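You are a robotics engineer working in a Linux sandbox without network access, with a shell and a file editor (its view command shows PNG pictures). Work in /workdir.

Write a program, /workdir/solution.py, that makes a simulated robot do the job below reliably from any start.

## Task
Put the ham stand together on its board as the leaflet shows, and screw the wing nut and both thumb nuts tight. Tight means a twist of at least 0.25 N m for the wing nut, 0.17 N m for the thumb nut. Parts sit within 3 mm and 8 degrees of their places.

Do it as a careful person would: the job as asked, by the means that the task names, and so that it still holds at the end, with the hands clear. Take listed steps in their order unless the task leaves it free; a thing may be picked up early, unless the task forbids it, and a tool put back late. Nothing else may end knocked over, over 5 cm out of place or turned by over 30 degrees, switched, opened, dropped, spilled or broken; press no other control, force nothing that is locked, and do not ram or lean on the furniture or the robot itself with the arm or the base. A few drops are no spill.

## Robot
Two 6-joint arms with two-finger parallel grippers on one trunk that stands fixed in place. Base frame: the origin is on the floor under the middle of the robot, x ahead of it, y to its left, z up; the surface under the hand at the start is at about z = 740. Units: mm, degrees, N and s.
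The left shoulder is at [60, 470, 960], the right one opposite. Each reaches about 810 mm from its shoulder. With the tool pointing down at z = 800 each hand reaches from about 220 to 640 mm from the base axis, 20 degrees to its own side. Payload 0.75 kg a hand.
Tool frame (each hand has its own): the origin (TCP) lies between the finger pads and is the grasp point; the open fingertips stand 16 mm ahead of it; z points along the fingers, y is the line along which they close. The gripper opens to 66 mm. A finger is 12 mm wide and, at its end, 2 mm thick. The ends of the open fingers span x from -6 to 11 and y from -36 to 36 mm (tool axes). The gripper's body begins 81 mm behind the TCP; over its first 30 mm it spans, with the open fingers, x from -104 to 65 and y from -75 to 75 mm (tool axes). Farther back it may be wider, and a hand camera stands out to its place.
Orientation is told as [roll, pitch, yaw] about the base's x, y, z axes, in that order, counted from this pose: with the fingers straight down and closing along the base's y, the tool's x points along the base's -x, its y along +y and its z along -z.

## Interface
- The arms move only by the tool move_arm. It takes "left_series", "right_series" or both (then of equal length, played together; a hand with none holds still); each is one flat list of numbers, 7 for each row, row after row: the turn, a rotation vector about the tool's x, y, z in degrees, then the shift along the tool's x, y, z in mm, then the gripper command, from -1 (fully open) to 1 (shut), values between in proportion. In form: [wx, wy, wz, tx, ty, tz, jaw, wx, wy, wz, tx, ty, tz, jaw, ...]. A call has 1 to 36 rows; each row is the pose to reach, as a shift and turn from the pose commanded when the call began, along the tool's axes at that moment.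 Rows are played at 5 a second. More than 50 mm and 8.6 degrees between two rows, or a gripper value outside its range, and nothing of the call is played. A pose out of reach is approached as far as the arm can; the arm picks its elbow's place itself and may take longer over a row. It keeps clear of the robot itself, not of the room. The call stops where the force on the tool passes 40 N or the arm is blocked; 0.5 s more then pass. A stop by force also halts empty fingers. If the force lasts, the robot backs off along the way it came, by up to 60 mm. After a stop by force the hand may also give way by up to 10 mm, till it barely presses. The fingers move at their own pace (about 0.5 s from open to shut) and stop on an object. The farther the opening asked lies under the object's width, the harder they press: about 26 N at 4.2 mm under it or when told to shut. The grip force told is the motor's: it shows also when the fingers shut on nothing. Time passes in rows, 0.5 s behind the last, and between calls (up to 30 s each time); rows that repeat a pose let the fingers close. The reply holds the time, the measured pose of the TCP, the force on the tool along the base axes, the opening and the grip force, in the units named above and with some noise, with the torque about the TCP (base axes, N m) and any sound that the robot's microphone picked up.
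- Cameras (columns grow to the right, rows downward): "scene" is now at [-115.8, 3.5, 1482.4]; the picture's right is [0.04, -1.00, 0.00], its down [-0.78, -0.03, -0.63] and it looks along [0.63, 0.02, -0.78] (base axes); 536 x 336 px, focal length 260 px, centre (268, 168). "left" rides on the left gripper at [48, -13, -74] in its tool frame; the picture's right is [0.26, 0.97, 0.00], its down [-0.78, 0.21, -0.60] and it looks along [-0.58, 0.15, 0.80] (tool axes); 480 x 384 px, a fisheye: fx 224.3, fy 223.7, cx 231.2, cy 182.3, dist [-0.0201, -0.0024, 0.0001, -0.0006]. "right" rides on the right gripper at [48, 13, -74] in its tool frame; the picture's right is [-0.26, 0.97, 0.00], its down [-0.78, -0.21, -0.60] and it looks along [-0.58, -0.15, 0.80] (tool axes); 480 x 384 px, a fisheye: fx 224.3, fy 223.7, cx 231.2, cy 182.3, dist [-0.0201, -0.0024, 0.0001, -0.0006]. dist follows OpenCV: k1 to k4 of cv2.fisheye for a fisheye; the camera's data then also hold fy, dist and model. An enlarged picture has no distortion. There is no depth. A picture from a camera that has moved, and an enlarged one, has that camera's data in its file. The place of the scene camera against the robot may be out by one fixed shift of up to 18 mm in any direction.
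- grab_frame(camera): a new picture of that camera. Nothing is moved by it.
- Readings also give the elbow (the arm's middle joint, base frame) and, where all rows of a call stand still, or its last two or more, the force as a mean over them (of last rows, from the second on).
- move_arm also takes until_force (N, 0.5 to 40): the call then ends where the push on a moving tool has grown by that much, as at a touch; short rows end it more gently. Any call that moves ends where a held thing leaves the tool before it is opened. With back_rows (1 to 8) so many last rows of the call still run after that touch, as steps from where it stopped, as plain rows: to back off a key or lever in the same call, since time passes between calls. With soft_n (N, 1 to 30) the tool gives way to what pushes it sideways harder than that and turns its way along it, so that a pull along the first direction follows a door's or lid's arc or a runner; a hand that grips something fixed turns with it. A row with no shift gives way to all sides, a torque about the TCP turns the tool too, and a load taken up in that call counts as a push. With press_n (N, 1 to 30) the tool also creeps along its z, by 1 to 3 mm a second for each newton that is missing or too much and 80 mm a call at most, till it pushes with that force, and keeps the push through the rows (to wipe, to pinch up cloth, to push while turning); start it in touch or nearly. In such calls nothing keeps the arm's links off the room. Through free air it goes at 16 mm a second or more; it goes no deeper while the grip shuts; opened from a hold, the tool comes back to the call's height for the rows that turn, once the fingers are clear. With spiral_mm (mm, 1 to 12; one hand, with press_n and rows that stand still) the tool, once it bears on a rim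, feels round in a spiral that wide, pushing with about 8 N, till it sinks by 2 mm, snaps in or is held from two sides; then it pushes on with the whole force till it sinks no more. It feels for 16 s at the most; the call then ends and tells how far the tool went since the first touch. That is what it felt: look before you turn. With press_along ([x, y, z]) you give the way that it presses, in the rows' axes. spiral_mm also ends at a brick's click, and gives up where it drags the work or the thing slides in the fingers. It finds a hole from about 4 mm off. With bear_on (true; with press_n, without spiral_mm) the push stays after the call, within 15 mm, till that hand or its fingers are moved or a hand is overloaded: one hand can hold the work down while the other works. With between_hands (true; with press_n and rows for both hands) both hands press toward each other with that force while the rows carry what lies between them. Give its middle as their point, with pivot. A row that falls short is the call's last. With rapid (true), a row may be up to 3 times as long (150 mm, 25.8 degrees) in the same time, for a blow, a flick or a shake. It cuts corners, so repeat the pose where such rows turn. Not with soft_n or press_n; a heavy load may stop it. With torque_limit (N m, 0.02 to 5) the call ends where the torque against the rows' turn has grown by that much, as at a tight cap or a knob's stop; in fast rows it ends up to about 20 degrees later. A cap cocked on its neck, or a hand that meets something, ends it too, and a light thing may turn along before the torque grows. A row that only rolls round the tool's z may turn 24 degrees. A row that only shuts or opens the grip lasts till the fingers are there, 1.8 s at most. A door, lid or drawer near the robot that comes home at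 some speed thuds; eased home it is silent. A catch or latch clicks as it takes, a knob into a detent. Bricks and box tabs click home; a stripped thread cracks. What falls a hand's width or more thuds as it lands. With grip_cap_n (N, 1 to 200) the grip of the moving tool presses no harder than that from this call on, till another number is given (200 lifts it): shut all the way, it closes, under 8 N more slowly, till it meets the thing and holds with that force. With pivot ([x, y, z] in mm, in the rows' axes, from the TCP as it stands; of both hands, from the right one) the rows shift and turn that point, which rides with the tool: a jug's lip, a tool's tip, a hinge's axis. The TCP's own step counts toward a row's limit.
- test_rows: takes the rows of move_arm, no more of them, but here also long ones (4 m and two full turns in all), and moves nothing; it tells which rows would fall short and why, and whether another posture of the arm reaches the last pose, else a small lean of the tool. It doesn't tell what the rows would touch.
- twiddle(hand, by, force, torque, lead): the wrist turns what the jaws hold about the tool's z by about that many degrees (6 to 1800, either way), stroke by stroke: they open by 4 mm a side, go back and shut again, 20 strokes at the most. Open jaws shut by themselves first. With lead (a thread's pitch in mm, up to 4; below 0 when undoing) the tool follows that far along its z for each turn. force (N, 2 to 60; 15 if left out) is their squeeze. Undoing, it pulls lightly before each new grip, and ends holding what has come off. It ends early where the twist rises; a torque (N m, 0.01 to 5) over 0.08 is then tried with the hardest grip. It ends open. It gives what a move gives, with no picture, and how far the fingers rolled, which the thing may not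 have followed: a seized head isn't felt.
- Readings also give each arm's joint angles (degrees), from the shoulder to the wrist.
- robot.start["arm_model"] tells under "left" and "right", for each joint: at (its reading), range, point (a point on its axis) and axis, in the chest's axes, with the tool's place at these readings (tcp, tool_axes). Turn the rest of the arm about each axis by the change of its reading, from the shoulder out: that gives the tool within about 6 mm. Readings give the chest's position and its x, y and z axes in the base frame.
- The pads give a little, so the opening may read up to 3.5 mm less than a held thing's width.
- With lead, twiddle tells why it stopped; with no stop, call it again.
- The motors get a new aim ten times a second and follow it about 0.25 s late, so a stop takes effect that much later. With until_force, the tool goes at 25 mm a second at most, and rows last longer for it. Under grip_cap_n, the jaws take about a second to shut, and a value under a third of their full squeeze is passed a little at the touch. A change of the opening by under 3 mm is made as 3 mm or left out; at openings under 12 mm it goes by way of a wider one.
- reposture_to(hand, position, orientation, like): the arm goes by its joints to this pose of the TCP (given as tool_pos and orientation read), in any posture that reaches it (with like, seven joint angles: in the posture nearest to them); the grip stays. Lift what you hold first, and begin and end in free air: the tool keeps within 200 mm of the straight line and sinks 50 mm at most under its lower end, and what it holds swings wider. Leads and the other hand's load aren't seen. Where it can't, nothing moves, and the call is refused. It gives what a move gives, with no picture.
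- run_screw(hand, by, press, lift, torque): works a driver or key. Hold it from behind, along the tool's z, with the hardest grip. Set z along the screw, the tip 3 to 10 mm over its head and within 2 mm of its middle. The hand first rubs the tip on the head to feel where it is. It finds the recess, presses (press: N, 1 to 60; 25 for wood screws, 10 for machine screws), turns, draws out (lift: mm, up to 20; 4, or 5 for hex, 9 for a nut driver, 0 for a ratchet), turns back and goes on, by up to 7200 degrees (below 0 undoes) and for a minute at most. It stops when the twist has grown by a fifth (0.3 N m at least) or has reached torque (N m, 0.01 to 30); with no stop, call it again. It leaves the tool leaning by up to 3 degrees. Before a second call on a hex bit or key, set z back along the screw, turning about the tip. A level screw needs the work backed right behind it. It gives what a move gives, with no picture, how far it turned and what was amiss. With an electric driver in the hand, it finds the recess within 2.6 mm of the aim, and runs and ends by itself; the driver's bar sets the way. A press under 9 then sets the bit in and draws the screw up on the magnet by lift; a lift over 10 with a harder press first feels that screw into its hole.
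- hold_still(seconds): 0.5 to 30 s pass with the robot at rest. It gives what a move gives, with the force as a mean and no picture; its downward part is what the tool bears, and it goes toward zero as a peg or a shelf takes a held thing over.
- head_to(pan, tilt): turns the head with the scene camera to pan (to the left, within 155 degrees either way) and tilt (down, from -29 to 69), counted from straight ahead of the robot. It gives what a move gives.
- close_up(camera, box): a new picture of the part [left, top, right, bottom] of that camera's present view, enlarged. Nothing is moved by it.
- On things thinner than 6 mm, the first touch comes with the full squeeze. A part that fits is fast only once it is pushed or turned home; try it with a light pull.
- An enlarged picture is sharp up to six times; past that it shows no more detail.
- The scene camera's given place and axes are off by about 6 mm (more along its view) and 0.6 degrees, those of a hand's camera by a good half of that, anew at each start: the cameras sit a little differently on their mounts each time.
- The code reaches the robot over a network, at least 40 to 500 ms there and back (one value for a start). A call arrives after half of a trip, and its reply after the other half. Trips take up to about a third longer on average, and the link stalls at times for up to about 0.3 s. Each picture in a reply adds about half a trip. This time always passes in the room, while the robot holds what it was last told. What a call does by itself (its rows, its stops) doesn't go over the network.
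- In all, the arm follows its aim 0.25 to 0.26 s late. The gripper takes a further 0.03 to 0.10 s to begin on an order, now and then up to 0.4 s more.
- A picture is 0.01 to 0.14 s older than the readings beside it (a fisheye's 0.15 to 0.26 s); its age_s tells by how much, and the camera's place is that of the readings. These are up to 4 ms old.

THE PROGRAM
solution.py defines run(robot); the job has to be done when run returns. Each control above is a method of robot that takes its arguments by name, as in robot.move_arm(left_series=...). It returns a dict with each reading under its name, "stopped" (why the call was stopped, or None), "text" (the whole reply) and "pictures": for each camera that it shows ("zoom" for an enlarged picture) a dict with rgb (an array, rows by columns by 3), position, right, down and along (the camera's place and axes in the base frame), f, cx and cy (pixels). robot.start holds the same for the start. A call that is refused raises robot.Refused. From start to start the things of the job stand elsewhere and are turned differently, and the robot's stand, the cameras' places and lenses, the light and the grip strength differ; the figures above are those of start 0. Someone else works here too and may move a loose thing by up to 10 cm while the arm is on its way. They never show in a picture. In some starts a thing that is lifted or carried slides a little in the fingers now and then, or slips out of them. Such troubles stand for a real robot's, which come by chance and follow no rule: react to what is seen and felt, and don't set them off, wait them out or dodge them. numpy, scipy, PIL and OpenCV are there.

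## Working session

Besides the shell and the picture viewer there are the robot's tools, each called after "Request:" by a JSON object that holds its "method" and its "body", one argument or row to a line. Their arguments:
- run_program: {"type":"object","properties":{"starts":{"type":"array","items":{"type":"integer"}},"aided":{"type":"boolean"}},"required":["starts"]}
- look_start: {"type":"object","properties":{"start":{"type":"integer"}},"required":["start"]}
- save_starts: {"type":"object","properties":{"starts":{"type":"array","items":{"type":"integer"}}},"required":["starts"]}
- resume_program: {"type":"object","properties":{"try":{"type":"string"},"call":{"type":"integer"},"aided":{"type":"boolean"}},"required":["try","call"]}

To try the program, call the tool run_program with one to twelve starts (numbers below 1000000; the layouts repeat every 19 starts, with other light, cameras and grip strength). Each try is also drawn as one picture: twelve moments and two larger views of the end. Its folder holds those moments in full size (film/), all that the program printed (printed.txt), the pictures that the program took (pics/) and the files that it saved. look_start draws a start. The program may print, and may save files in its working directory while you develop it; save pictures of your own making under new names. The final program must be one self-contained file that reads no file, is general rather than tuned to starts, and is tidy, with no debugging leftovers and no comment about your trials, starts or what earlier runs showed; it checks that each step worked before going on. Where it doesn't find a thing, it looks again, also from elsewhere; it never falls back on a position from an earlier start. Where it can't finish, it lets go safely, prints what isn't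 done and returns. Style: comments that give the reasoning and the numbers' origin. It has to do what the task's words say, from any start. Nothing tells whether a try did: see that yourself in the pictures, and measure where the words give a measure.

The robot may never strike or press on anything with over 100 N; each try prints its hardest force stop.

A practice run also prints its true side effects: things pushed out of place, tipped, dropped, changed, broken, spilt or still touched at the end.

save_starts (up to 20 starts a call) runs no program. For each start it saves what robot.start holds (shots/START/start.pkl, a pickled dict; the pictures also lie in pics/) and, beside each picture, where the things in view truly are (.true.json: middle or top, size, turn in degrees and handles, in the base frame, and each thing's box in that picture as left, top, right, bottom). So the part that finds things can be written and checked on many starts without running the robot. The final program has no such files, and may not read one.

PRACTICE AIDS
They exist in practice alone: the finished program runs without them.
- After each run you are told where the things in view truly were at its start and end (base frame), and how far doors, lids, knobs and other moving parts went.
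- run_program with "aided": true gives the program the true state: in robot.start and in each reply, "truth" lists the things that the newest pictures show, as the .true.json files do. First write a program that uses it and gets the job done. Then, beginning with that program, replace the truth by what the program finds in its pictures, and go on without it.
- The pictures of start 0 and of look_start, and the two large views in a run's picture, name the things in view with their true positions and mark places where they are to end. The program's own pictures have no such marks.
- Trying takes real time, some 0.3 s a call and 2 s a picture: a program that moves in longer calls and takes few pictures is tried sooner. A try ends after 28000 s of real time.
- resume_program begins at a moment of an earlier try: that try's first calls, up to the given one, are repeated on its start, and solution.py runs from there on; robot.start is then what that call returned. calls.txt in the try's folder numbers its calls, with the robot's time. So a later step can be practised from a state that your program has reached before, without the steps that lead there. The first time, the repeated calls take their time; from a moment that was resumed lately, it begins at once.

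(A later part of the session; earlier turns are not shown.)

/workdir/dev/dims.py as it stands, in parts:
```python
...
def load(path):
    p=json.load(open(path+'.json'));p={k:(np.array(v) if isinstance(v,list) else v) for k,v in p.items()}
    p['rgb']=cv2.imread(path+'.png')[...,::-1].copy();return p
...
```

```bash
cd /workdir; cat dev/c_vision.py; cat dev/shapes_d.py; cat dev/kin.py
```

```text
# ---------------------------------------------------------------------------
# Belief: one Gaussian over small corrections to all poses (a Kalman filter).
# Cameras, arms and parts are all off by more than the holes allow; what counts
# is their relative pose, which the shared covariance keeps exact.
# ---------------------------------------------------------------------------
class Belief:
    def __init__(self):
        self.cov = np.zeros((0, 0))
        self.members = []

    def enrol(self, member, sigma):
        first = len(self.cov)
        self.cov = np.pad(self.cov, (0, len(sigma)))
        member.belief, member.at = self, np.arange(first, len(self.cov))
        self.cov[member.at, member.at] = np.square(sigma)
        self.members.append(member)

    def save(self):
        return [m.value for m in self.members], self.cov.copy()

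    def restore(self, saved, change=None):
        self.cov = saved[1].copy()
        for member, value in zip(self.members, saved[0]):
            member.value = value
            if change is not None:
                member.nudge(change[member.at])

    def fade(self, at, keep, sigma):
        """These states keep only a share of what was known and gain fresh doubt."""
        scale = np.ones(len(self.cov))
        scale[at] = keep
        self.cov *= np.outer(scale, scale)
        self.cov[at, at] += np.square(sigma)

    def measure(self, rows, misses, sigma):
        """A linear measurement: rows @ correction should equal misses."""
        gain = self.cov @ rows.T @ np.linalg.inv(rows @ self.cov @ rows.T + np.diag(np.square(sigma)))
        self.restore(self.save(), gain @ misses)
        self.cov = self.cov - gain @ rows @ self.cov


class Frame:
    """A pose in the belief, given in its parent's axes (no parent: the base)."""

    def __init__(self, belief, value, sigma, parent=None):
        self.value, self.parent = value, parent
        belief.enrol(self, sigma)

    def nudge(self, d):
        self.value = self.value @ pose(d[:3], rot(d[3:]))

    @property
    def T(self):
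        return self.parent.T @ self.value if self.parent else self.value

    def jacobian(self):
        """The frame's small motion in the base frame for each state."""
        J = self.parent.jacobian() if self.parent else np.zeros((6, len(self.belief.cov)))
        J[:, self.at] += adjoint(self.T)
        return J

    def loosen(self, sigma):
        self.belief.fade(self.at, 1.0, sigma)

    def put(self, T, sigma, parent=None):
        """Forget the old pose: the frame is about at T in this parent."""
        self.value, self.parent = T, parent
        self.belief.fade(self.at, 0.0, sigma)

    def ride(self, parent):
        """Stay where it is, but go with another parent from now on."""
        T, J = self.T, self.jacobian()
        self.value, self.parent = (inv(parent.T) @ T if parent else T), parent
        A = np.eye(len(self.belief.cov))
        A[self.at] = adjoint(inv(T)) @ (J - parent.jacobian() if parent else J)
        self.belief.cov = A @ self.belief.cov @ A.T


# ---------------------------------------------------------------------------
# Pictures, and fitting the shapes' edges to them
# ---------------------------------------------------------------------------
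BINS = 8            # edge directions told apart in the coarse search
HALF_EDGE = 0.035   # brightness step per pixel, relative, that counts as half an edge


def camera_pose(picture):
    R = np.c_[picture["right"], picture["down"], picture["along"]]
    return pose(picture["position"], Rotation.from_matrix(R).as_matrix())


class View:
    """A picture with its lens and the Frame of the camera that took it."""

    def __init__(self, picture, camera):
        self.camera = camera
        self.f = np.array([picture["f"], picture.get("fy", picture["f"])])
        self.centre = np.array([picture["cx"], picture["cy"]]) - 0.5
        self.fisheye = picture["dist"] if picture.get("model") == "fisheye" else None
        self.rgb = cv2.GaussianBlur(picture["rgb"].astype(np.float32), (0, 0), 0.8)
        self.size = np.array(self.rgb.shape[1::-1])
        self.responses = {}

    def pixels(self, points):
        """Points in the camera's axes to columns and rows."""
        xy, z = points[..., :2], points[..., 2:]
        if self.fisheye is None:
            return self.centre + self.f * xy / np.maximum(z, 1.0)
        r = norm(xy)[..., None] + 1e-9
        angle = np.minimum(np.arctan2(r, z), 1.5)
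        bent = angle * (1 + sum(k * angle ** (2 * i + 2) for i, k in enumerate(self.fisheye)))
        return self.centre + self.f * bent * xy / r

    def project(self, points):
        return self.pixels(carry(inv(self.camera.T), points))

    def contains(self, uv, margin=4):
        inside = ((uv > margin) & (uv < self.size - 1 - margin)).all(-1)
        if self.fisheye is not None:    # the lens's circle ends at about one radian
            inside &= norm((uv - self.centre) / self.f) < 0.98
        return inside

    def colour(self, uv):
        grid = uv.reshape(len(uv), -1, 2).astype(np.float32)
        found = cv2.remap(self.rgb, grid, None, cv2.INTER_LINEAR, borderMode=cv2.BORDER_REPLICATE)
        return found.reshape(*uv.shape[:-1], 3)

    def response(self, reach):
        """For each direction, how well an edge shows within reach pixels, 0 to 1."""
        if 0 not in self.responses:
            gx, gy = (cv2.Sobel(self.rgb, cv2.CV_32F, *d, scale=1 / 8) for d in ((1, 0), (0, 1)))
            xx, yy, xy = (cv2.blur((a * b).sum(2), (3, 3)) for a, b in ((gx, gx), (gy, gy), (gx, gy)))
            step = np.sqrt(np.hypot(xx - yy, 2 * xy)) / (self.rgb.mean(2) + 25)
            angle = 0.5 * np.arctan2(2 * xy, xx - yy)
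            self.responses[0] = np.array([
                step ** 2 / (step ** 2 + (1.5 * HALF_EDGE) ** 2) * np.cos(angle - np.float32(b * np.pi / BINS)) ** 8
                for b in range(BINS)])
        if reach not in self.responses:
            disc = cv2.getStructuringElement(cv2.MORPH_ELLIPSE, (2 * reach + 1,) * 2)
            self.responses[reach] = np.array([
                cv2.blur(cv2.dilate(r, disc), (reach | 1,) * 2) for r in self.responses[0]])
        return self.responses[reach]

    def score(self, uv, normals, reach):
        """The edge response under points (..., n, 2), for each point."""
        bins = np.round(np.arctan2(normals[:, 1], normals[:, 0]) * BINS / np.pi).astype(int) % BINS
        u, v = np.moveaxis(np.clip(np.round(uv), 0, self.size - 1).astype(int), -1, 0)
        return self.response(reach)[bins, v, u]

    def crossings(self, uv, normals, reach):
        """Edges met along each normal: their offsets and their strengths, 0 to 1."""
        t = np.arange(-reach - 2, reach + 3)
        along = normals[:, None, ::-1] * (1, -1)
        line = uv[:, None] + t[:, None] * normals[:, None]
        profile = sum(self.colour(line + s * along) for s in (-1.5, 0, 1.5)) / 3
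        slope = norm(profile[:, 2:] - profile[:, :-2]) / 2
        a, b, c = slope[:, :-2], slope[:, 1:-1], slope[:, 2:]
        peak = (b > a) & (b >= c)
        offset = t[2:-2] + np.where(peak, 0.5 * (a - c) / np.minimum(a - 2 * b + c, -1e-6), 0)
        step = b / (profile[:, 2:-2].mean(2) + 25)
        return offset, peak * step ** 3 / (step ** 3 + HALF_EDGE ** 3)


class Sighting:
    """The edge points of one thing that one view should show."""

    def __init__(self, view, thing, blockers):
        self.view, self.thing = view, thing
        eye = view.camera.T[:3, 3]
        own_eye = carry(inv(thing.T), eye)
        per_mm = view.f[0] / norm(own_eye - np.vstack(thing.shape.corners).mean(0))
        points, tangents, slack = thing.shape.edges(own_eye, max(0.7, 6 / per_mm))
        shown = np.flatnonzero(view.contains(view.project(carry(thing.T, points))))
        for other in blockers:
            to_other = inv(other.T)
            grown = -0.25 if other is thing else other.veil
            shown = shown[~other.shape.hides(carry(to_other, eye), carry(to_other @ thing.T, points[shown]), grown)]
        self.points, self.tangents = points[shown], tangents[shown]
        self.noise = np.hypot(0.4, slack[shown] * per_mm)
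        self.support = 0.0

    def linearise(self):
        """Pixels, edge normals, and how the pixels go with the states."""
        T, camera = self.thing.T, self.view.camera.T
        world = carry(T, self.points)
        seen = carry(inv(camera), world)
        self.uv = self.view.pixels(seen)
        by_shift = np.stack([(self.view.pixels(seen + 0.01 * axis) - self.uv) / 0.01 for axis in camera[:3, :3]], 2)
        along = np.einsum("nij,nj->ni", by_shift, self.tangents @ T[:3, :3].T)
        self.normals = along[:, ::-1] * (1, -1) / (norm(along)[:, None] + 1e-9)
        self.by_twist = np.concatenate([by_shift, np.cross(world[:, None], by_shift)], 2)
        self.twist = self.thing.jacobian() - self.view.camera.jacobian()


def search_edges(belief, sightings, beam=12):
    """Coarse to fine, try corrections along the belief's most doubtful directions.

    Returns the best correction and how many pixels it may still be off."""
    scale = np.sqrt(np.diag(belief.cov)) + 1e-12
    values, vectors = np.linalg.eigh(belief.cov / np.outer(scale, scale))
    root = scale[:, None] * vectors * np.sqrt(np.maximum(values, 0))
    some = [slice(None, None, max(1, len(s.uv) // 120)) for s in sightings]
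    flows = [s.by_twist[k] @ (s.twist @ root) for s, k in zip(sightings, some)]
    stack = np.concatenate(flows).reshape(-1, len(root))
    _, size, modes = np.linalg.svd(stack, full_matrices=False)
    size = size[:5] / np.sqrt(len(stack) / 2)       # pixels per standard deviation
    count = max(1, int((size > 1.0).sum()))
    size, modes = size[:count], modes[:count]
    flows = [(f @ modes.T).astype(np.float32) for f in flows]

    def axes(reach, limit):
        steps = [np.arange(-n, n + 1) for n in np.minimum(np.round(3.3 * size / (1.5 * reach)), limit)]
        return [s * 1.5 * reach / px for s, px in zip(steps, size)]

    reach = 2
    while np.prod([len(a) for a in axes(reach, 99)]) > 8000:
        reach *= 2
    tried = np.array(list(itertools.product(*axes(reach, 99))), np.float32)
    while True:
        total = sum(s.view.score(s.uv[k] + np.tensordot(tried, f, (1, 2)), s.normals[k], reach).sum(1)
                    for s, k, f in zip(sightings, some, flows))
        merit = total / (len(stack) / 2) - 0.003 * (tried ** 2).sum(1)
        tried = tried[np.argsort(-merit)[:beam]]
        if reach == 1:
            return root @ modes.T @ tried[0]
        reach //= 2
        around = np.array(list(itertools.product(*axes(reach, 1))), np.float32)
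        tried = np.unique((tried[:, None] + around).reshape(-1, count).round(4), axis=0)


def fit_edges(belief, views, things, blockers):
    """Update the belief from the views. Returns the sightings, each with its
    support: the share of its edge points at which the picture shows an edge."""
    def sight():
        found = [Sighting(v, t, blockers) for v in views for t in things]
        found = [s for s in found if len(s.points) >= 8]
        for s in found:
            s.linearise()
        return found

    prior, sightings = belief.save(), sight()
    if not sightings:
        return []
    change = search_edges(belief, sightings)
    eye, posterior = np.eye(len(change)), prior[1]
    for k, blur in enumerate((4, 3, 2.2, 1.6, 1.2, 0.9, 0.6, 0.5, 0.5)):
        belief.restore(prior, change)
        if k in (0, 4):
            sightings = sight()
        information, pull = 0 * eye, 0 * change
        for s in sightings:
            s.linearise()
            width = np.hypot(s.noise, blur)[:, None]
            offset, strength = s.view.crossings(s.uv, s.normals, int(min(14, 3 * width.max())))
            match = strength * np.exp(-0.5 * (offset / width) ** 2)
            total = match.sum(1) + 1e-9
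            miss = (match * offset).sum(1) / total
            # Neighbouring points share their errors, so many count no more than 40.
            weight = total / (total + 0.3) / width[:, 0] ** 2 * min(1.0, 40 / len(miss))
            rows = np.einsum("ni,nij->nj", s.normals, s.by_twist)
            information += s.twist.T @ (rows.T * weight) @ rows @ s.twist
            pull += s.twist.T @ (rows.T @ (weight * miss))
            s.matched = np.minimum(1.0, 1.5 * match.max(1))
            s.support = s.matched.mean()
        posterior = np.linalg.solve(eye + prior[1] @ information, prior[1])
        change = posterior @ (pull + information @ change)
    belief.restore(prior, change)
    belief.cov = (posterior + posterior.T) / 2
    return sightings
D=dict(
 b_t=26,b_rod=-165,b_ring=-10,b_pin=150,b_pd=35,b_fx=30.5,b_fy=25.5,b_fh=8,b_fw=2.7,b_ro=30.5,b_ri=25.5,b_rh=5,b_ph=16,b_pr=3.5,b_pt=2.5,b_rr=4,b_top=208,b_th=186,b_tt=2.9,b_e=1,
 c_y=13,c_t=8,c_hole=4.5,c_hx=35,c_wx=22,c_y1=45,c_z1=39,c_y2=47,c_z2=36.5,c_z0=8,
 u_x=25,u_y=20,u_h=140,u_hole=5.3,u_dx=16,u_dr=4,u_dt=2.7,
 a_h=20,a_y=20,a_hx=-15,a_dx=16,a_r0=5.3,a_r1=4.8,a_sx=68,a_sw=8,a_sl=8,a_c=1.5,
 d_ro=29,d_ri=26.5,d_rb=23,d_h=20,d_f=3,d_rf=21,
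 y_z0=18,y_z1=26,y_x=8,y_y=42,y_p=35,y_pr=6,y_sh=80,y_sr=3,y_tt=2.1,y_top=104,
 k_hx=35,k_r=4,k_y=10,k_h=12,
 n_r=12,n_h=12,n_hole=3.3,
 w_rb=8.5,w_rt=7.5,w_h=12,w_hole=4.2,w_t=1.6,w_x=20.5,w_z=20,w_x1=14,w_z1=16,w_z2=9,w_z3=3,w_x2=16,
 f_tip=16,f_x=5,f_s=0.17,f_t=1.5,f_o=0.35,f_gap=0,
 t_z=12,t_hx=-75,t_hy=25,t_hw=17,t_hl=17,t_hz=26)
def board():
    s=Shape();t=D['b_t'];e=D['b_e']
    s.box((-220+e,220-e),(-75+e,75-e),(2,t-e),1.0)
    x,fx,fy,fh,fw=D['b_rod'],D['b_fx'],D['b_fy'],D['b_fh'],D['b_fw']
    s.rectangle((x-fx,x+fx),(-fy,fy),t+fh);s.rectangle((x-fx+fw,x+fx-fw),(-fy+fw,fy-fw),t+fh,0.3)
    s.circle(D['b_ring'],0,t+D['b_rh'],D['b_ro']);s.circle(D['b_ring'],0,t+D['b_rh'],D['b_ri'])
    for k in (-1,1):
        s.post(D['b_pin']+k*D['b_pd'],0,(t,t+D['b_ph']-2),D['b_pr']);s.circle(D['b_pin']+k*D['b_pd'],0,t+D['b_ph'],D['b_pt'])
    s.post(x,0,(t,D['b_top']-3),D['b_rr']);s.circle(x,0,D['b_top'],D['b_tt'])
    return s
def cradle():
    s=Shape();y,t=D['c_y'],D['c_t']
    s.box((-47,47),(-y,y),(0,t),0.1)
    for k in (-1,1):
        s.circle(k*D['c_hx'],0,t,D['c_hole'])
        s.solid([(x,k*a,b) for x in (-D['c_wx'],D['c_wx']) for a,b in ((y,D['c_z0']),(D['c_y1'],D['c_z1']),(D['c_y2'],D['c_z2']),(y+D['c_y2']-D['c_y1'],D['c_z0']+D['c_z2']-D['c_z1']))],0.15)
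    return s
def upright():
    s=Shape();h=D['u_h'];s.box((-D['u_x'],D['u_x']),(-D['u_y'],D['u_y']),(0,h),0.15);s.circle(0,0,h,D['u_hole'])
    for k in (-1,1): s.post(k*D['u_dx'],0,(h,150),D['u_dr']);s.circle(k*D['u_dx'],0,152,D['u_dt'])
    return s
def arm():
    s=Shape();h=D['a_h'];s.box((-90,90),(-D['a_y'],D['a_y']),(0,h),0.1)
    s.circle(D['a_hx'],0,h,D['a_r0'])
    for k in (-1,1): s.circle(D['a_hx']+k*D['a_dx'],0,h,D['a_r1'])
    x,w,l=D['a_sx'],D['a_sw'],D['a_sl']
    s.rectangle((x-w,x+w),(-l,l),h)
    return s
def dish():
    s=Shape();h=D['d_h'];s.post(0,0,(0,h),(D['d_rb'],D['d_ro']));s.circle(0,0,h,D['d_ro']);s.circle(0,0,h,D['d_ri']);s.circle(0,0,0,D['d_rb'],.4)
    return s
def yoke():
    s=Shape();s.box((-D['y_x'],D['y_x']),(-D['y_y'],D['y_y']),(D['y_z0'],D['y_z1']),0.4)
    for k in (-1,1):
        y=k*D['y_p'];s.post(0,y,(D['y_z1'],D['y_sh']),D['y_pr']);s.circle(0,y,D['y_sh'],D['y_pr']);s.post(0,y,(D['y_sh'],D['y_top']-2),D['y_sr']);s.circle(0,y,D['y_top'],D['y_tt'])
    return s
def bar():
    s=Shape();s.box((-48,48),(-D['k_y'],D['k_y']),(0,D['k_h']),0.15)
    for k in (-1,1): s.circle(k*D['k_hx'],0,D['k_h'],D['k_r'])
    return s
def nut():
    s=Shape();s.post(0,0,(0,D['n_h']),D['n_r'],.3);s.circle(0,0,D['n_h'],D['n_r'],.2);s.circle(0,0,0,D['n_r'],.4);s.circle(0,0,D['n_h'],D['n_hole']);return s
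def wing():
    s=Shape();h=D['w_h'];s.post(0,0,(0,h),(D['w_rb'],D['w_rt']));s.circle(0,0,h,D['w_rt']);s.circle(0,0,h,D['w_hole']);s.circle(0,0,0,D['w_rb'],.4)
    for k in (-1,1): s.solid([(k*x,y,z) for y in (-D['w_t'],D['w_t']) for x,z in ((7,h),(D['w_x1'],D['w_z']),(D['w_x'],D['w_z1']),(D['w_x'],D['w_z2']),(D['w_x2'],D['w_z3']+2),(7,D['w_z3']))],.3)
    return s
def tray():
    s=Shape();s.box((-119,119),(-99,99),(0,6));s.rectangle((-119,119),(-99,99),9,1.5);return s
def fingers(w):
    s=Shape();z=D['f_tip']
    for k in (-1,1):
        y=w/2+D['f_gap']
        s.solid([(m*(D['f_x']+d*D['f_s']),k*(y+o),z-d) for m in (-1,1) for d in (0,40) for o in (0,D['f_t']+d*D['f_o'])],0.1)
    return s
D.update(b_t=26,b_rod=-165,b_ring=-10,b_pin=150,b_pd=35,b_fx=29.5,b_fy=24.5,b_fh=10.5,b_fw=2.1,b_ro=30.9,b_ri=26,b_rh=6.3,b_ph=15.7,b_pr=3.9,b_pt=2.45,b_rr=3.9,b_top=208,b_tt=2.9,
 c_y=12.1,c_t=10,c_hole=5,c_hx=35,c_wx=22,c_y1=45.1,c_z1=39.5,c_y2=47,c_z2=36.8,c_z0=9.8,y_z1=26,y_x=7.6,y_p=36,y_pr=5.5,y_sh=80,y_sr=3,y_tt=2.05,y_top=104,k_hx=36,k_r=4.1,n_hole=3.2,
 u_hole=5.25,u_dt=2.5,a_r0=5.1,a_r1=4.6,a_sx=70,a_sw=8,a_sl=8,d_ri=26.4,d_rb=24,w_rt=8.5,w_hole=4.3)
AX=np.array([[0,0,1],[0,1,0],[0,1,0],[1,0,0],[0,1,0],[1,0,0.]])
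LINK=np.array([[0,0,0],[0,0,0],[59.55,0,300],[200,0,0],[100,0,0],[104.7,0,0]])
TIP=pose([95.05,0,0],np.array([[0,0,1],[0,1,0],[-1,0,0.]]))
def chain(sh,q):
    T=pose(sh);out=[]
    for a,l,x in zip(AX,LINK,q):
        T=T@pose(l,rot(a*x));out.append(T)
    return out+[T@TIP]
def ik(sh,T):
    w=T[:3,3]-199.75*T[:3,2]-sh;q0=np.arctan2(w[1],w[0]);r=np.hypot(w[0],w[1]);d=norm(w);U=np.hypot(59.55,300);a0=np.arctan2(59.55,300)
    a=np.arccos((U*U+d*d-9e4)/(2*U*d));e=np.arccos((U*U+9e4-d*d)/(2*U*300))
    q1=np.pi/2-np.arctan2(w[2],r)-a-a0;q2=np.pi/2+a0-e
    M=(rot(UP*q0)@rot([0,q1+q2,0])).T@T[:3,:3]@TIP[:3,:3].T
    return np.array([q0,q1,q2,np.arctan2(M[1,0],-M[2,0]),np.arccos(M[0,0]),np.arctan2(M[0,1],M[0,2])])
SH={'left':np.array([60,470,959.8]),'right':np.array([60,-470,959.8])}
```

```bash
cd /workdir; cat dev/dims.py; cat dev/fitd.py; cat dev/x0.py; cat solution.py; cat layouts.txt | head -80
```

```text
import json,pickle,sys
exec(open('dev/a_geom.py').read());exec(open('dev/c_vision.py').read())
np.set_printoptions(precision=2,suppress=True,linewidth=160)
class Thing(Frame):
    veil=-0.25
    def __init__(s,b,shape,T,sig,parent=None): super().__init__(b,T,sig,parent);s.shape=shape
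def load(path):
    p=json.load(open(path+'.json'));p={k:(np.array(v) if isinstance(v,list) else v) for k,v in p.items()}
    p['rgb']=cv2.imread(path+'.png')[...,::-1].copy();return p
def draw(view,sights,sc=2):
    im=cv2.resize(np.clip(view.rgb,0,255).astype(np.uint8)[...,::-1],None,fx=sc,fy=sc,interpolation=cv2.INTER_CUBIC)
    for s in sights:
        if s.view is not view: continue
        s.linearise()
        m=getattr(s,'matched',np.ones(len(s.uv)))
        for (u,v),k in zip(s.uv,m):
            cv2.circle(im,(int(((u+.5)*sc-.5)*16),int(((v+.5)*sc-.5)*16)),int(16*1.1),(255,255,0) if k>.5 else (255,0,255),-1,cv2.LINE_AA,4)
    return im
def tile(ims,cols,out):
    h=max(i.shape[0] for i in ims);w=max(i.shape[1] for i in ims)
    M=np.zeros(((len(ims)+cols-1)//cols*h,cols*w,3),np.uint8)
    for k,im in enumerate(ims):
        r,c=divmod(k,cols);M[r*h:r*h+im.shape[0],c*w:c*w+im.shape[1]]=im
    cv2.imwrite(out,M)
exec(open('dev/dims.py').read());exec(open('dev/shapes_d.py').read())
from scipy.optimize import least_squares
from scipy.spatial import cKDTree
def fit_dims(items,keys,rounds=2,prior=1.5):
    """items: list of dict(pics=[...], make=fn, T=world pose, csig=camera sigma, others=[(shape,T)])"""
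    for rnd in range(rounds):
        data=[];ims=[]
        for it in items:
            b=Belief();cam=Frame(b,it.get('C',camera_pose(it['pics'][0])),it['csig'] if 'C' not in it else spread(1,1,.5,.5))
            th=Thing(b,it['make'](),it['T'],spread(.01,.01,.01,.01))
            oth=[]
            for sh,T in it.get('others',[]):
                o=Thing(b,sh,inv(camera_pose(it['pics'][0]))@T,spread(.01,.01,.01,.01),cam);o.veil=4;oth.append(o)
            views=[View(p,cam) for p in it['pics']]
            S=fit_edges(b,views,[th],[th]+oth);it['C']=cam.T
            obs=[]
            for s in S:
                s.linearise();off,st=s.view.crossings(s.uv,s.normals,6);m=st*np.exp(-.5*(off/(3 if rnd==0 else 1.5))**2);k=m.argmax(1);i=np.arange(len(k));ok=m[i,k]>.2
                obs.append((s.view,s.points[ok],s.tangents[ok],(s.uv+off[i,k][:,None]*s.normals)[ok],s.normals[ok],s.noise[ok]))
            data.append((it,inv(cam.T)@th.T,obs));ims+=[draw(v,S,1.3) for v in views]
            it['sup']=[round(float(s.support),2) for s in S]
        if not keys: break
        x0=np.array([D[k] for k in keys],float)
        def res(x):
            for k,v in zip(keys,x): D[k]=v
            out=[(x[:len(keys)]-x0)/prior*.3]
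            for n,(it,T,obs) in enumerate(data):
                d=x[len(keys)+6*n:][:6];T2=T@pose(d[:3],rot(d[3:]/100));out.append(d*.1)
                P,Tn,_=it['make']().edges(inv(T2)[:3,3],0.5);tr=cKDTree(np.c_[P,3*abs(Tn)])
                for view,pts,tg,uv,nr,noise in obs:
                    _,j=tr.query(np.c_[pts,3*abs(tg)]);q=P[j]+Tn[j]*((pts-P[j])*Tn[j]).sum(1)[:,None]
                    out.append(((view.pixels(carry(T2,q))-uv)*nr).sum(1)/noise)
            return np.concatenate(out)
        r=least_squares(lambda x:res(x+np.r_[x0,np.zeros(6*len(data))]-10),np.ones(len(keys)+6*len(data))*10,loss='soft_l1',diff_step=5e-3,max_nfev=8)
        x=r.x-10+np.r_[x0,np.zeros(6*len(data))];res(x)
        sd=np.sqrt(np.diag(np.linalg.inv(r.jac.T@r.jac)))
        for n,(it,T,obs) in enumerate(data):
            d=x[len(keys)+6*n:][:6];it['C']=it['T']@inv(T@pose(d[:3],rot(d[3:]/100)))
    if keys: print(' '.join(f'{k}={D[k]:.2f}({s:.1f})' for k,s in zip(keys,sd)))
    print([it['sup'] for it in items])
    return ims
MOUNT={'left':pose([47.5,-13.3,-74.3],rot(np.radians([-31.14,-23.94,72.42]))),'right':pose([48,13.5,-74],rot(np.radians([-25.68,-33.33,100.82])))}
def bigf():
    s=Shape()
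    for k in (-1,1): s.solid([(m*(6+d*.2),k*(33+o),16-d) for m in (-1,1) for d in (0,70) for o in (0,2+d*.4)])
    return s
def hand(names,make,T,side,run='005_start1'):
    pics=[load(f'runs/{run}/pics/{n:03d}_zoom') for n in names]
    return dict(pics=pics,make=make,T=T,csig=spread(8,6,2.5,2.5),others=[(bigf(),camera_pose(pics[0])@inv(MOUNT[side]))])
def scene(names,make,T,run):
    return dict(pics=[load(f'runs/{run}/pics/{n:03d}_zoom') for n in names],make=make,T=T,csig=spread(10,10,.6,.6))
import numpy as np, cv2, pickle
from scipy.spatial.transform import Rotation as Rot
np.set_printoptions(precision=2,suppress=True,linewidth=160)
R0=np.diag([-1.,1,-1])
def ori(rpy): return Rot.from_euler('xyz',rpy,degrees=True).as_matrix()@R0
class Arm:
    def __init__(s,robot,side):
        s.robot=robot;s.side=side
        r=robot.start;s.r=r
        s.p=np.array(r[side+'_tool_pos'],float);s.R=ori(r[side+'_orientation']);s.jaw=-1
    def go(s,p,R=None,hold=2,step=40,quiet=False,**kw):
        p=np.array(p,float)
        if R is None: R=s.R
        d=s.R.T@(p-s.p);w=Rot.from_matrix(s.R.T@R).as_rotvec(degrees=True)
        n=int(max(1,np.ceil(np.linalg.norm(d)/step),np.ceil(np.linalg.norm(w)/8)))
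        rows=[]
        for i in list(range(1,n+1))+[n]*hold:
            rows+=list(w*i/n)+list(d*i/n)+[s.jaw]
        r=s.robot.move_arm(**{s.side+'_series':[float(x) for x in rows]},**kw)
        s.p=p;s.R=R;s.r=r
        if not quiet: print(s.side,p,'err',np.array(r[s.side+'_tool_pos'])-p,Rot.from_matrix(ori(r[s.side+'_orientation'])@R.T).as_rotvec(degrees=True),'F',r[s.side+'_ft_force'],r['stopped'],r[s.side+'_grip_width'])
        return r
def proj(pic,P):
    d=np.array(P)-pic['position']
    x,y,z=d@pic['right'],d@pic['down'],d@pic['along']
    if pic.get('model')=='fisheye':
        r=np.hypot(x,y);t=np.arctan2(r,z);k=pic['dist'];td=t*(1+k[0]*t**2+k[1]*t**4+k[2]*t**6+k[3]*t**8)
        return pic['cx']+pic['f']*td*x/r,pic['cy']+pic['fy']*td*y/r
    return pic['cx']+pic['f']*x/z,pic['cy']+pic['f']*y/z
import itertools

import cv2
import numpy as np
from scipy.spatial import ConvexHull
from scipy.spatial.transform import Rotation

DEG = np.pi / 180
UP = np.array([0.0, 0.0, 1.0])
TABLE_Z = 740.0


# ---------------------------------------------------------------------------
# Poses: 4 x 4 matrices, mm and radians
# ---------------------------------------------------------------------------
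def pose(p=(0, 0, 0), R=None):
    T = np.eye(4)
    T[:3, 3] = p
    if R is not None:
        T[:3, :3] = R
    return T


def rot(vector):
    return cv2.Rodrigues(np.asarray(vector, float))[0]


def rotvec(R):
    return Rotation.from_matrix(R[:3, :3]).as_rotvec()


def flat(x=0.0, y=0.0, z=0.0, yaw=0.0):
    """The pose of something that stands upright."""
    return pose((x, y, z), rot(UP * yaw))


def inv(T):
    return pose(-T[:3, :3].T @ T[:3, 3], T[:3, :3].T)


def carry(T, points):
    return np.asarray(points, float) @ T[:3, :3].T + T[:3, 3]


def shifted(T, by):
    return pose(by) @ T


def yaw_of(T):
    return np.arctan2(T[1, 0], T[0, 0])


def tilt_of(T):
    return np.arccos(np.clip(T[2, 2], -1, 1))


def wrap(angle, period=2 * np.pi):
    return (angle + period / 2) % period - period / 2


def norm(v):
    return np.linalg.norm(v, axis=-1)


def adjoint(T):
    """Takes a small motion (shift, turn) in the axes of T to the base frame."""
    A = np.zeros((6, 6))
    A[:3, :3] = A[3:, 3:] = T[:3, :3]
    A[:3, 3:] = np.cross(T[:3, 3], T[:3, :3].T).T
    return A


def spread(xy, z, tilt, yaw):
    """Six standard deviations of a pose, given in mm and degrees."""
    return np.array([xy, xy, z, tilt * DEG, tilt * DEG, yaw * DEG])


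# ---------------------------------------------------------------------------
# Shapes: convex solids (they hide and they collide) and the edges a camera sees
# ---------------------------------------------------------------------------
class Shape:
    """Each edge carries a slack: how far, in mm, it may show off its drawn place."""

    def __init__(self):
        self.solids, self.corners = [], []
        self.lines, self.circles, self.mantles = [], [], []

    def solid(self, points, slack=None):
        """The hull of these points; with a slack, its creases are edges too."""
        points = np.array(points, float)
        hull = ConvexHull(points)
        self.solids.append(np.unique(hull.equations.round(4), axis=0))
        self.corners.append(points[hull.vertices])
        if slack:
            for i, near in enumerate(hull.neighbors):
                for k, j in enumerate(near):
                    if i < j and hull.equations[i, :3] @ hull.equations[j, :3] < 0.98:
                        self.line(*points[np.delete(hull.simplices[i], k)], slack)

    def box(self, xs, ys, zs, slack=None):
        self.solid(list(itertools.product(xs, ys, zs)), slack)

    def line(self, a, b, slack=0.1):
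        self.lines.append([*a, *b, slack])

    def rectangle(self, xs, ys, z, slack=0.1):
        for x in xs:
            self.line((x, ys[0], z), (x, ys[1], z), slack)
        for y in ys:
            self.line((xs[0], y, z), (xs[1], y, z), slack)

    def circle(self, x, y, z, r, slack=0.1):
        self.circles.append((x, y, z, r, slack))

    def post(self, x, y, zs, rs, slack=0.15):
        """An upright cylinder or cone; its outline depends on the viewpoint."""
        rs = np.broadcast_to(rs, 2)
        self.solid([(x + r * np.cos(a), y + r * np.sin(a), z)
                    for z, r in zip(zs, rs) for a in np.arange(12) * np.pi / 6])
        if slack:
            self.mantles.append((x, y, *zs, *rs, slack))

    def edges(self, eye, step):
        """Points on the edges as seen from eye: place, direction, slack."""
        lines = list(self.lines)
        for x, y, z0, z1, r0, r1, slack in self.mantles:
            d = eye - (x, y, z0)
            lean = (r0 + (r1 - r0) * d[2] / (z1 - z0)) / np.hypot(d[0], d[1])
            for side in (-1, 1) if abs(lean) < 0.9 else ():
                a = np.arctan2(d[1], d[0]) + side * np.arccos(lean)
                c, s = np.cos(a), np.sin(a)
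                lines.append([x + r0 * c, y + r0 * s, z0, x + r1 * c, y + r1 * s, z1, slack])
        rows = [np.zeros((0, 7))]
        for line in np.array(lines):
            a, d = line[:3], line[3:6] - line[:3]
            n = int(round(norm(d) / (step * max(1.0, 2 * line[6]))))
            if n:
                t = (np.arange(n)[:, None] + 0.5) / n
                rows.append(np.c_[a + t * d, np.tile([*d / norm(d), line[6]], (n, 1))])
        for x, y, z, r, slack in self.circles:
            n = max(8, int(9 * r / step))
            a = np.arange(n) * 2 * np.pi / n
            c, s, one = np.cos(a), np.sin(a), np.ones(n)
            rows.append(np.c_[x + r * c, y + r * s, z * one, -s, c, 0 * one, slack * one])
        rows = np.vstack(rows)
        return rows[:, :3], rows[:, 3:6], rows[:, 6]

    def hides(self, eye, points, grown):
        """Which lines of sight pass through the solids, each grown by so many mm."""
        hidden = np.zeros(len(points), bool)
        for planes in self.solids:
            start = planes[:, :3] @ eye + planes[:, 3] - grown
            rate = (points - eye) @ planes[:, :3].T
            t = -start / np.where(abs(rate) < 1e-9, 1e-9, rate)
            enter = np.where(rate <= -1e-9, t, 0).max(1)
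            leave = np.where(rate > -1e-9, t, 1).min(1)
            hidden |= enter < np.minimum(leave, 1)
        return hidden

    def distance(self, points):
        """A lower bound of each point's distance from the solids."""
        return np.min([(points @ s[:, :3].T + s[:, 3]).max(1) for s in self.solids], axis=0)
AX=np.array([[0,0,1],[0,1,0],[0,1,0],[1,0,0],[0,1,0],[1,0,0.]])
LINK=np.array([[0,0,0],[0,0,0],[59.55,0,300],[200,0,0],[100,0,0],[104.7,0,0]])
TIP=pose([95.05,0,0],np.array([[0,0,1],[0,1,0],[-1,0,0.]]))
def chain(sh,q):
    T=pose(sh);out=[]
    for a,l,x in zip(AX,LINK,q):
        T=T@pose(l,rot(a*x));out.append(T)
    return out+[T@TIP]
def ik(sh,T):
    w=T[:3,3]-199.75*T[:3,2]-sh;q0=np.arctan2(w[1],w[0]);r=np.hypot(w[0],w[1]);d=norm(w);U=np.hypot(59.55,300);a0=np.arctan2(59.55,300)
    a=np.arccos((U*U+d*d-9e4)/(2*U*d));e=np.arccos((U*U+9e4-d*d)/(2*U*300))
    q1=np.pi/2-np.arctan2(w[2],r)-a-a0;q2=np.pi/2+a0-e
    M=(rot(UP*q0)@rot([0,q1+q2,0])).T@T[:3,:3]@TIP[:3,:3].T
    return np.array([q0,q1,q2,np.arctan2(M[1,0],-M[2,0]),np.arccos(M[0,0]),np.arctan2(M[0,1],M[0,2])])
SH={'left':np.array([60,470,959.8]),'right':np.array([60,-470,959.8])}
import pickle,time
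R0=np.diag([-1.,1,-1])
def run(robot):
    rows={}
    for side,sg in (('left',1),('right',-1)):
        r=robot.start;sh=SH[side]
        T=pose(r[side+'_tool_pos'],Rotation.from_euler('xyz',r[side+'_orientation'],degrees=True).as_matrix()@R0)
        qs=[ik(sh,T),ik(sh,shifted(T,(0,0,max(0,1060-T[2,3])))) if norm(T[:2,3]-sh[:2])<500 else ik(sh,shifted(T,(-20,60*sg,max(0,1040-T[2,3])))),ik(sh,pose((250,560*sg,1100),R0))]
        path=[qs[0]+(qs[1]-qs[0])*t for t in np.linspace(0,1,6)[1:]]+[qs[1]+(qs[2]-qs[1])*t for t in np.linspace(0,1,20)[1:]]
        out=[]
        for q in path:
            D=inv(T)@chain(sh,q)[-1];out+=[*np.degrees(rotvec(D)),*D[:3,3],-1]
        rows[side+'_series']=[float(x) for x in out]
    r=robot.move_arm(**rows)
    robot.head_to(pan=0,tilt=52)
    sp=robot.grab_frame(camera='scene')['pictures']['scene']
    C=inv(pose(sp['position'],np.c_[sp['right'],sp['down'],sp['along']]))
    P=carry(C,[(190,640,740),(190,-620,740),(640,640,740),(640,-620,740),(560,560,910)])
    uv=P[:,:2]/P[:,2:]*sp['f']+(sp['cx'],sp['cy']);lo,hi=uv.min(0),uv.max(0);print(sp['f'],sp['position'],lo,hi)
    pics=[sp]
    us=np.linspace(lo[0],hi[0],4);vs=np.linspace(lo[1],hi[1],3)
    for i in range(3):
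        for j in range(2):
            pics.append(robot.close_up(camera='scene',box=[int(max(0,us[i]-2)),int(vs[j]-2),int(min(536,us[i+1]+2)),int(vs[j+1]+2)])['pictures']['zoom'])
    pickle.dump((pics,r.get('truth'),robot.grab_frame(camera='left'),robot.grab_frame(camera='right'),{k:v for k,v in r.items() if k!='pictures'}),open('log.pkl','wb'))
-- 0
   ham stand board [524, -22, 844] [440, 150, 208] -89 0 [740.0, 948.0] s
   hip cradle [501, -389, 765] [94, 94, 39] -91 0 [746.0, 784.0] s
   drip dish [522, 312, 756] [58, 58, 20] 92 0 [746.0, 766.0] s
   dark upright [480, 446, 822] [50, 40, 152] 76 0 [746.0, 898.0] s
   stand arm [414, 368, 756] [180, 40, 20] -86 0 [746.0, 766.0] s
   hoof yoke [493, -315, 800] [16, 84, 104] -90 0 [748.0, 852.0] s
   clamp bar [318, -270, 746] [96, 20, 12] -117 0 [740.0, 752.0] s
   wing nut [489, 383, 756] [41, 17, 20] 114 0 [746.0, 766.0] s
   thumb nut [338, -369, 746] [25, 25, 12] 136 0 [740.0, 752.0] s
   thumb nut [486, -464, 752] [25, 25, 12] -86 0 [746.0, 758.0] s
   yoke tray [468, -390, 753] [240, 200, 26] -90 0 [740.0, 766.0] s
   upright tray [465, 362, 746] [240, 200, 12] -86 0 [740.0, 752.0] s
-- 1
   ham stand board [407, 99, 844] [440, 150, 208] -88 0 [740.0, 948.0] s
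   hip cradle [392, -288, 765] [94, 94, 39] 81 0 [746.0, 784.0] s
   drip dish [413, 385, 756] [58, 58, 20] -90 0 [746.0, 766.0] s
   dark upright [418, 530, 822] [50, 40, 152] -90 0 [746.0, 898.0] s
   stand arm [318, 470, 756] [180, 40, 20] -90 0 [746.0, 766.0] s
   hoof yoke [393, -205, 800] [16, 84, 104] -90 0 [748.0, 852.0] s
   clamp bar [300, -230, 752] [96, 20, 12] -90 0 [746.0, 758.0] s
   wing nut [418, 455, 756] [41, 17, 20] -90 0 [746.0, 766.0] s
   thumb nut [481, -160, 746] [25, 25, 12] 158 0 [740.0, 752.0] s
   thumb nut [255, -372, 746] [25, 25, 12] -147 0 [740.0, 752.0] s
   yoke tray [368, -280, 753] [240, 200, 26] -90 0 [740.0, 766.0] s
   ham stand leaflet [686, 52, 873] [420, 193, 265] -81 0 [740.0, 1005.0] s
   upright tray [368, 460, 746] [240, 200, 12] -90 0 [740.0, 752.0] s
-- 2
   ham stand board [517, -24, 844] [440, 150, 208] -89 0 [740.0, 948.0] s
   hip cradle [516, -437, 765] [94, 94, 39] -32 0 [746.0, 784.0] s
   drip dish [499, 278, 756] [58, 58, 20] -173 0 [746.0, 766.0] s
   dark upright [518, 430, 822] [50, 40, 152] -90 0 [746.0, 898.0] s
   stand arm [418, 370, 756] [180, 40, 20] -90 0 [746.0, 766.0] s
   hoof yoke [493, -305, 800] [16, 84, 104] -90 0 [748.0, 852.0] s
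   clamp bar [323, -434, 746] [96, 20, 12] -90 0 [740.0, 752.0] s
   wing nut [582, 337, 753] [41, 17, 20] 174 27 [733.0, 772.0] s
   thumb nut [590, -276, 746] [25, 25, 12] -178 0 [740.0, 752.0] s
   thumb nut [396, -473, 752] [25, 25, 12] -117 0 [746.0, 758.0] s
   upright tray [468, 360, 746] [240, 200, 12] -90 0 [740.0, 752.0] s
   yoke tray [468, -380, 753] [240, 200, 26] -90 0 [740.0, 766.0] s
-- 3
   ham stand board [512, -5, 844] [440, 150, 208] -92 0 [740.0, 948.0] s
   hip cradle [522, -425, 765] [94, 94, 39] -77 0 [746.0, 784.0] s
   drip dish [478, 288, 756] [58, 58, 20] -89 0 [746.0, 766.0] s
   dark upright [488, 391, 822] [50, 40, 152] -80 0 [746.0, 898.0] s
   stand arm [382, 372, 756] [180, 40, 20] -89 0 [746.0, 766.0] s
   hoof yoke [485, -306, 800] [16, 84, 104] -77 0 [748.0, 852.0] s
   clamp bar [317, -282, 746] [96, 20, 12] -98 0 [740.0, 752.0] s
   wing nut [433, 358, 756] [41, 17, 20] 116 0 [746.0, 766.0] s
   thumb nut [313, -427, 746] [25, 25, 12] -16 0 [740.0, 752.0] s
   thumb nut [445, -452, 752] [25, 25, 12] 87 0 [746.0, 758.0] s
   upright tray [432, 362, 746] [240, 200, 12] -89 0 [740.0, 752.0] s
-- 4
   ham stand board [467, 96, 844] [440, 150, 208] -94 0 [740.0, 948.0] s
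   hip cradle [548, -285, 759] [94, 94, 39] 89 0 [740.0, 778.0] s
   drip dish [463, 385, 756] [58, 58, 20] -90 0 [746.0, 766.0] s
   dark upright [468, 530, 822] [50, 40, 152] -90 0 [746.0, 898.0] s
   stand arm [368, 470, 756] [180, 40, 20] -90 0 [746.0, 766.0] s
   hoof yoke [430, -196, 800] [16, 84, 104] -92 0 [748.0, 852.0] s
   clamp bar [374, -252, 752] [96, 20, 12] -174 0 [746.0, 758.0] s
   wing nut [425, 453, 756] [41, 17, 20] 156 0 [746.0, 766.0] s
   thumb nut [420, -319, 752] [25, 25, 12] 22 0 [746.0, 758.0] s
   thumb nut [337, -357, 752] [25, 25, 12] -92 0 [746.0, 758.0] s
   upright tray [418, 460, 746] [240, 200, 12] -90 0 [740.0, 752.0] s
   yoke tray [402, -270, 753] [240, 200, 26] -92 0 [740.0, 766.0] s
   ham stand leaflet [731, 13, 873] [420, 193, 265] -102 0 [740.0, 1005.0] s
-- 5
   ham stand board [508, 93, 844] [440, 150, 208] -83 0 [740.0, 948.0] s
   hip cradle [597, -285, 759] [94, 94, 39] -73 0 [740.0, 778.0] s
   drip dish [495, 385, 756] [58, 58, 20] -90 0 [746.0, 766.0] s
   dark upright [472, 543, 822] [50, 40, 152] -58 0 [746.0, 898.0] s
   stand arm [401, 471, 756] [180, 40, 20] -90 0 [746.0, 766.0] s
   hoof yoke [493, -205, 800] [16, 84, 104] -90 0 [748.0, 852.0] s
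   clamp bar [325, -156, 746] [96, 20, 12] 24 0 [740.0, 752.0] s
   wing nut [382, 366, 756] [41, 17, 20] -10 0 [746.0, 766.0] s
   thumb nut [341, -286, 746] [25, 25, 12] 72 0 [740.0, 752.0] s
   thumb nut [512, -380, 752] [25, 25, 12] -103 0 [746.0, 758.0] s
   upright tray [451, 461, 746] [240, 200, 12] -90 0 [740.0, 752.0] s
   yoke tray [468, -280, 753] [240, 200, 26] -90 0 [740.0, 766.0] s
-- 6
```

```bash
cd /workdir; ls runs/010_start19 runs/010_start19/pics runs/004_start0/pics runs/005_start1/pics; cat dev/t6.py; python3 - <<'E'
import pickle
d=pickle.load(open('shots/0/start.pkl','rb'))
print(d.keys())
for k,v in d.items():
    if k not in('pictures','text'): print(k,v)
print(d['text'])
E
```

```text
runs/004_start0/pics:
000_left.json
000_left.png
000_right.json
000_right.png
000_scene.json
000_scene.png
005_scene.json
005_scene.png
006_zoom.json
006_zoom.png
007_zoom.json
007_zoom.png
008_zoom.json
008_zoom.png
009_zoom.json
009_zoom.png
010_zoom.json
010_zoom.png
011_zoom.json
011_zoom.png
012_zoom.json
012_zoom.png
013_zoom.json
013_zoom.png
014_zoom.json
014_zoom.png
015_zoom.json
015_zoom.png
016_zoom.json
016_zoom.png
017_zoom.json
017_zoom.png
018_zoom.json
018_zoom.png
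019_zoom.json
019_zoom.png

runs/005_start1/pics:
000_left.json
000_left.png
000_right.json
000_right.png
000_scene.json
000_scene.png
003_right.json
003_right.png
004_zoom.json
004_zoom.png
005_zoom.json
005_zoom.png
008_right.json
008_right.png
009_zoom.json
009_zoom.png
010_zoom.json
010_zoom.png
012_right.json
012_right.png
013_zoom.json
013_zoom.png
016_right.json
016_right.png
017_zoom.json
017_zoom.png
019_right.json
019_right.png
020_zoom.json
020_zoom.png
024_right.json
024_right.png
025_zoom.json
025_zoom.png
030_left.json
030_left.png
031_zoom.json
031_zoom.png
034_left.json
034_left.png
035_zoom.json
035_zoom.png
036_zoom.json
036_zoom.png
039_left.json
039_left.png
040_zoom.json
040_zoom.png
041_zoom.json
041_zoom.png
044_left.json
044_left.png
045_zoom.json
045_zoom.png
046_zoom.json
046_zoom.png
048_zoom.json
048_zoom.png
050_left.json
050_left.png
051_zoom.json
051_zoom.png
052_zoom.json
052_zoom.png

runs/010_start19:
calls.txt
film
film.png
log.pkl
pics
printed.txt
solution.py

runs/010_start19/pics:
000_left.json
000_left.png
000_right.json
000_right.png
000_scene.json
000_scene.png
004_scene.json
004_scene.png
005_zoom.json
005_zoom.png
006_zoom.json
006_zoom.png
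007_zoom.json
007_zoom.png
008_zoom.json
008_zoom.png
009_zoom.json
009_zoom.png
010_zoom.json
010_zoom.png
011_left.json
011_left.png
012_right.json
012_right.png
exec(open('dev/fitd.py').read());exec(open('dev/kin.py').read())
out=pickle.load(open(sys.argv[1],'rb'))
def gtorque(fr):
    m=[(1,[30,0,150],.8),(2,[110,0,0],.35),(3,[60,0,0],.4),(4,[50,0,0],.15),(5,[-10,0,30],.65)]
    tau=np.zeros(6)
    for j in range(6):
        for k,c,mass in m:
            if k>=j: tau[j]+=fr[j][:3,:3]@AX[j]@np.cross(carry(fr[k],c)-fr[j][:3,3],[0,0,-9.81*mass])/1000
    return tau
for side in ('left','right'):
    rows=[o for o in out if o[0]==side]
    qs=np.array([ik(SH[side],o[1]@inv(MOUNT[side])) for o in rows]);taus=np.array([gtorque(chain(SH[side],q)) for q in qs])
    dq=np.sign(np.diff(qs,axis=0,prepend=qs[:1]))
    for use in ((0,0,0),(1,0,0),(1,1,0),(1,0,1),(1,1,1)):
        def res(x,raw=False):
            r=[]
            for o,q,tau,s in zip(rows,qs,taus,dq):
                T=flat(*x[30:32],0,x[32]/100)@chain(SH[side],q+(x[:6]+use[0]*x[12:18]*tau+use[1]*x[18:24]*s+use[2]*x[24:30]*np.tanh(tau/.1))*DEG)[-1]@MOUNT[side]@pose(x[6:9],rot(x[9:12]*DEG))
                d=inv(o[2])@T;d=np.r_[d[:3,3],rotvec(d)]
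                r.append(np.r_[d[:3],np.degrees(d[3:])] if raw else np.linalg.solve(np.linalg.cholesky(o[3]+np.diag(spread(.1,.1,.02,.02)**2)),d))
            if raw: return np.array(r)
            return np.r_[np.concatenate(r),x[:6]/3,x[6:9]/3,x[9:12]/.4,x[12:18]/[1,.5,.5,2,2,2],x[18:30]/.7,x[30:33]/.4]
        r=least_squares(res,np.zeros(33),loss='soft_l1');x=r.x
        print(side,use,'cost',round(r.cost,1),'rms',res(x,True).std(0));print('   off',x[:6],'mount',x[6:12],'\n   comp',x[12:18],'back',x[18:24],'play',x[24:30])
    print(taus.min(0),taus.max(0))
dict_keys(['stopped', 'text', 'time', 'left_tool_pos', 'left_orientation', 'left_ft_force', 'left_wrist_torque', 'left_grip_width', 'left_finger_force', 'left_joint angles', 'left_elbow', 'right_tool_pos', 'right_orientation', 'right_ft_force', 'right_wrist_torque', 'right_grip_width', 'right_finger_force', 'right_joint angles', 'right_elbow', 'chest position', 'chest axes', 'head pan, tilt', 'pictures', 'arm_model'])
stopped None
time 0.0
left_tool_pos [321.9, 147.5, 1059.8]
left_orientation [0.9, 0.8, -0.2]
left_ft_force [-0.1, 0.0, 0.3]
left_wrist_torque [0.02, 0.0, -0.01]
left_grip_width 66.0
left_finger_force 0.1
left_joint angles [50.9, 11.9, 0.0, 74.6, 0.1, 94.7, 50.7]
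left_elbow [135.9, 377.0, 1241.1]
right_tool_pos [330.4, -122.1, 994.1]
right_orientation [-1.0, 0.8, 0.3]
right_ft_force [0.1, -0.8, 0.3]
right_wrist_torque [-0.02, -0.02, 0.01]
right_grip_width 66.0
right_finger_force 0.0
right_joint angles [52.1, 17.6, 0.0, 79.0, 0.1, 84.8, 51.8]
right_elbow [150.0, -354.0, 1227.8]
chest position [-0.0, -0.1, 959.8]
chest axes [[1.0, 0.0, 0.0], [0.0, 1.0, 0.0], [0.0, 0.0, 1.0]]
head pan, tilt [2.2, 50.9]
arm_model {'left': {'at': [50.91, 11.93, 0.01, 74.58, 0.07, 94.72, 50.7], 'range': [[-175.0, 175.0], [-104.0, 70.0], [0.0, 0.0], [2.0, 178.0], [-175.0, 175.0], [-105.0, 126.0], [-175.0, 175.0]], 'point': [[60.0, 470.0, -48.0], [60.0, 470.0, 0.0], [60.0, 470.0, 0.0], [135.9, 376.6, 281.2], [261.7, 221.7, 293.4], [324.7, 144.2, 299.4], [323.2, 145.9, 194.7]], 'axis': [[0.0, 0.0, -1.0], [0.7761, 0.6306, 0.0], [0.0, 0.0, 0.0], [0.7761, 0.6306, 0.0], [-0.6294, 0.7747, -0.0608], [0.7762, 0.6305, -0.0013], [0.0146, -0.016, 0.9998]], 'slides': [False, False, False, False, False, False, False], 'tcp': [321.8, 147.4, 99.7], 'tool_axes': [[-0.9999, 0.0029, 0.0139], [0.0031, 0.9999, 0.0159], [-0.0138, 0.016, -0.9998]]}, 'right': {'at': [52.11, 17.57, 0.0, 78.99, 0.08, 84.77, 51.79], 'range': [[-175.0, 175.0], [-104.0, 70.0], [0.0, 0.0], [2.0, 178.0], [-175.0, 175.0], [-105.0, 126.0], [-175.0, 175.0]], 'point': [[60.0, -470.0, -48.1], [60.0, -470.0, 0.0], [60.0, -470.0, 0.0], [150.5, -353.7, 268.0], [272.5, -196.9, 245.1], [333.5, -118.5, 233.7], [331.9, -120.3, 129.0]], 'axis': [[0.0, 0.0, 1.0], [-0.7892, 0.6141, 0.0], [0.0, 0.0, 0.0], [-0.7892, 0.6141, 0.0], [0.6101, 0.7841, -0.1143], [-0.7891, 0.6142, 0.0013], [-0.0154, -0.0176, -0.9997]], 'slides': [False, False, False, False, False, False, False], 'tcp': [330.5, -122.0, 34.0], 'tool_axes': [[-0.9999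, -0.0045, 0.0147], [-0.0048, 0.9998, -0.0175], [-0.0146, -0.0176, -0.9997]]}}
time: 0.0
left_tool_pos: [321.9, 147.5, 1059.8]
left_orientation: [0.9, 0.8, -0.2]
left_ft_force: [-0.1, 0.0, 0.3]
left_wrist_torque: [0.02, 0.0, -0.01]
left_grip_width: 66.0
left_finger_force: 0.1
left_joint angles: [50.9, 11.9, 0.0, 74.6, 0.1, 94.7, 50.7]
left_elbow: [135.9, 377.0, 1241.1]
right_tool_pos: [330.4, -122.1, 994.1]
right_orientation: [-1.0, 0.8, 0.3]
right_ft_force: [0.1, -0.8, 0.3]
right_wrist_torque: [-0.02, -0.02, 0.01]
right_grip_width: 66.0
right_finger_force: 0.0
right_joint angles: [52.1, 17.6, 0.0, 79.0, 0.1, 84.8, 51.8]
right_elbow: [150.0, -354.0, 1227.8]
chest position: [-0.0, -0.1, 959.8]
chest axes: [[1.0, 0.0, 0.0], [0.0, 1.0, 0.0], [0.0, 0.0, 1.0]]
head pan, tilt: [2.2, 50.9]
```

```bash
cd /workdir; python3 mont.py /tmp/m.png 2 1 runs/010_start19/pics/005_zoom.png runs/010_start19/pics/007_zoom.png runs/010_start19/pics/009_zoom.png runs/010_start19/pics/004_scene.png runs/010_start19/pics/006_zoom.png runs/010_start19/pics/008_zoom.png runs/010_start19/pics/010_zoom.png; cat runs/010_start19/printed.txt | head -30; cat mont.py
```

```text
251.3 [-1.1720e+02 -1.0000e-01  1.4807e+03] [ 59.57628854 115.44364546] [469.38021555 237.98065758]
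import sys,cv2,numpy as np
# usage: mont.py out cols scale files...
out,cols,sc=sys.argv[1],int(sys.argv[2]),float(sys.argv[3])
ims=[]
for f in sys.argv[4:]:
    im=cv2.imread(f)
    if sc!=1: im=cv2.resize(im,None,fx=sc,fy=sc,interpolation=cv2.INTER_AREA if sc<1 else cv2.INTER_CUBIC)
    cv2.putText(im,f.split('/')[-1][:-4],(3,13),0,0.45,(0,0,255),1)
    ims.append(im)
h=max(i.shape[0] for i in ims);w=max(i.shape[1] for i in ims)
rows=(len(ims)+cols-1)//cols
M=np.zeros((rows*h,cols*w,3),np.uint8)
for k,im in enumerate(ims):
    r,c=divmod(k,cols);M[r*h:r*h+im.shape[0],c*w:c*w+im.shape[1]]=im
cv2.imwrite(out,M)
```

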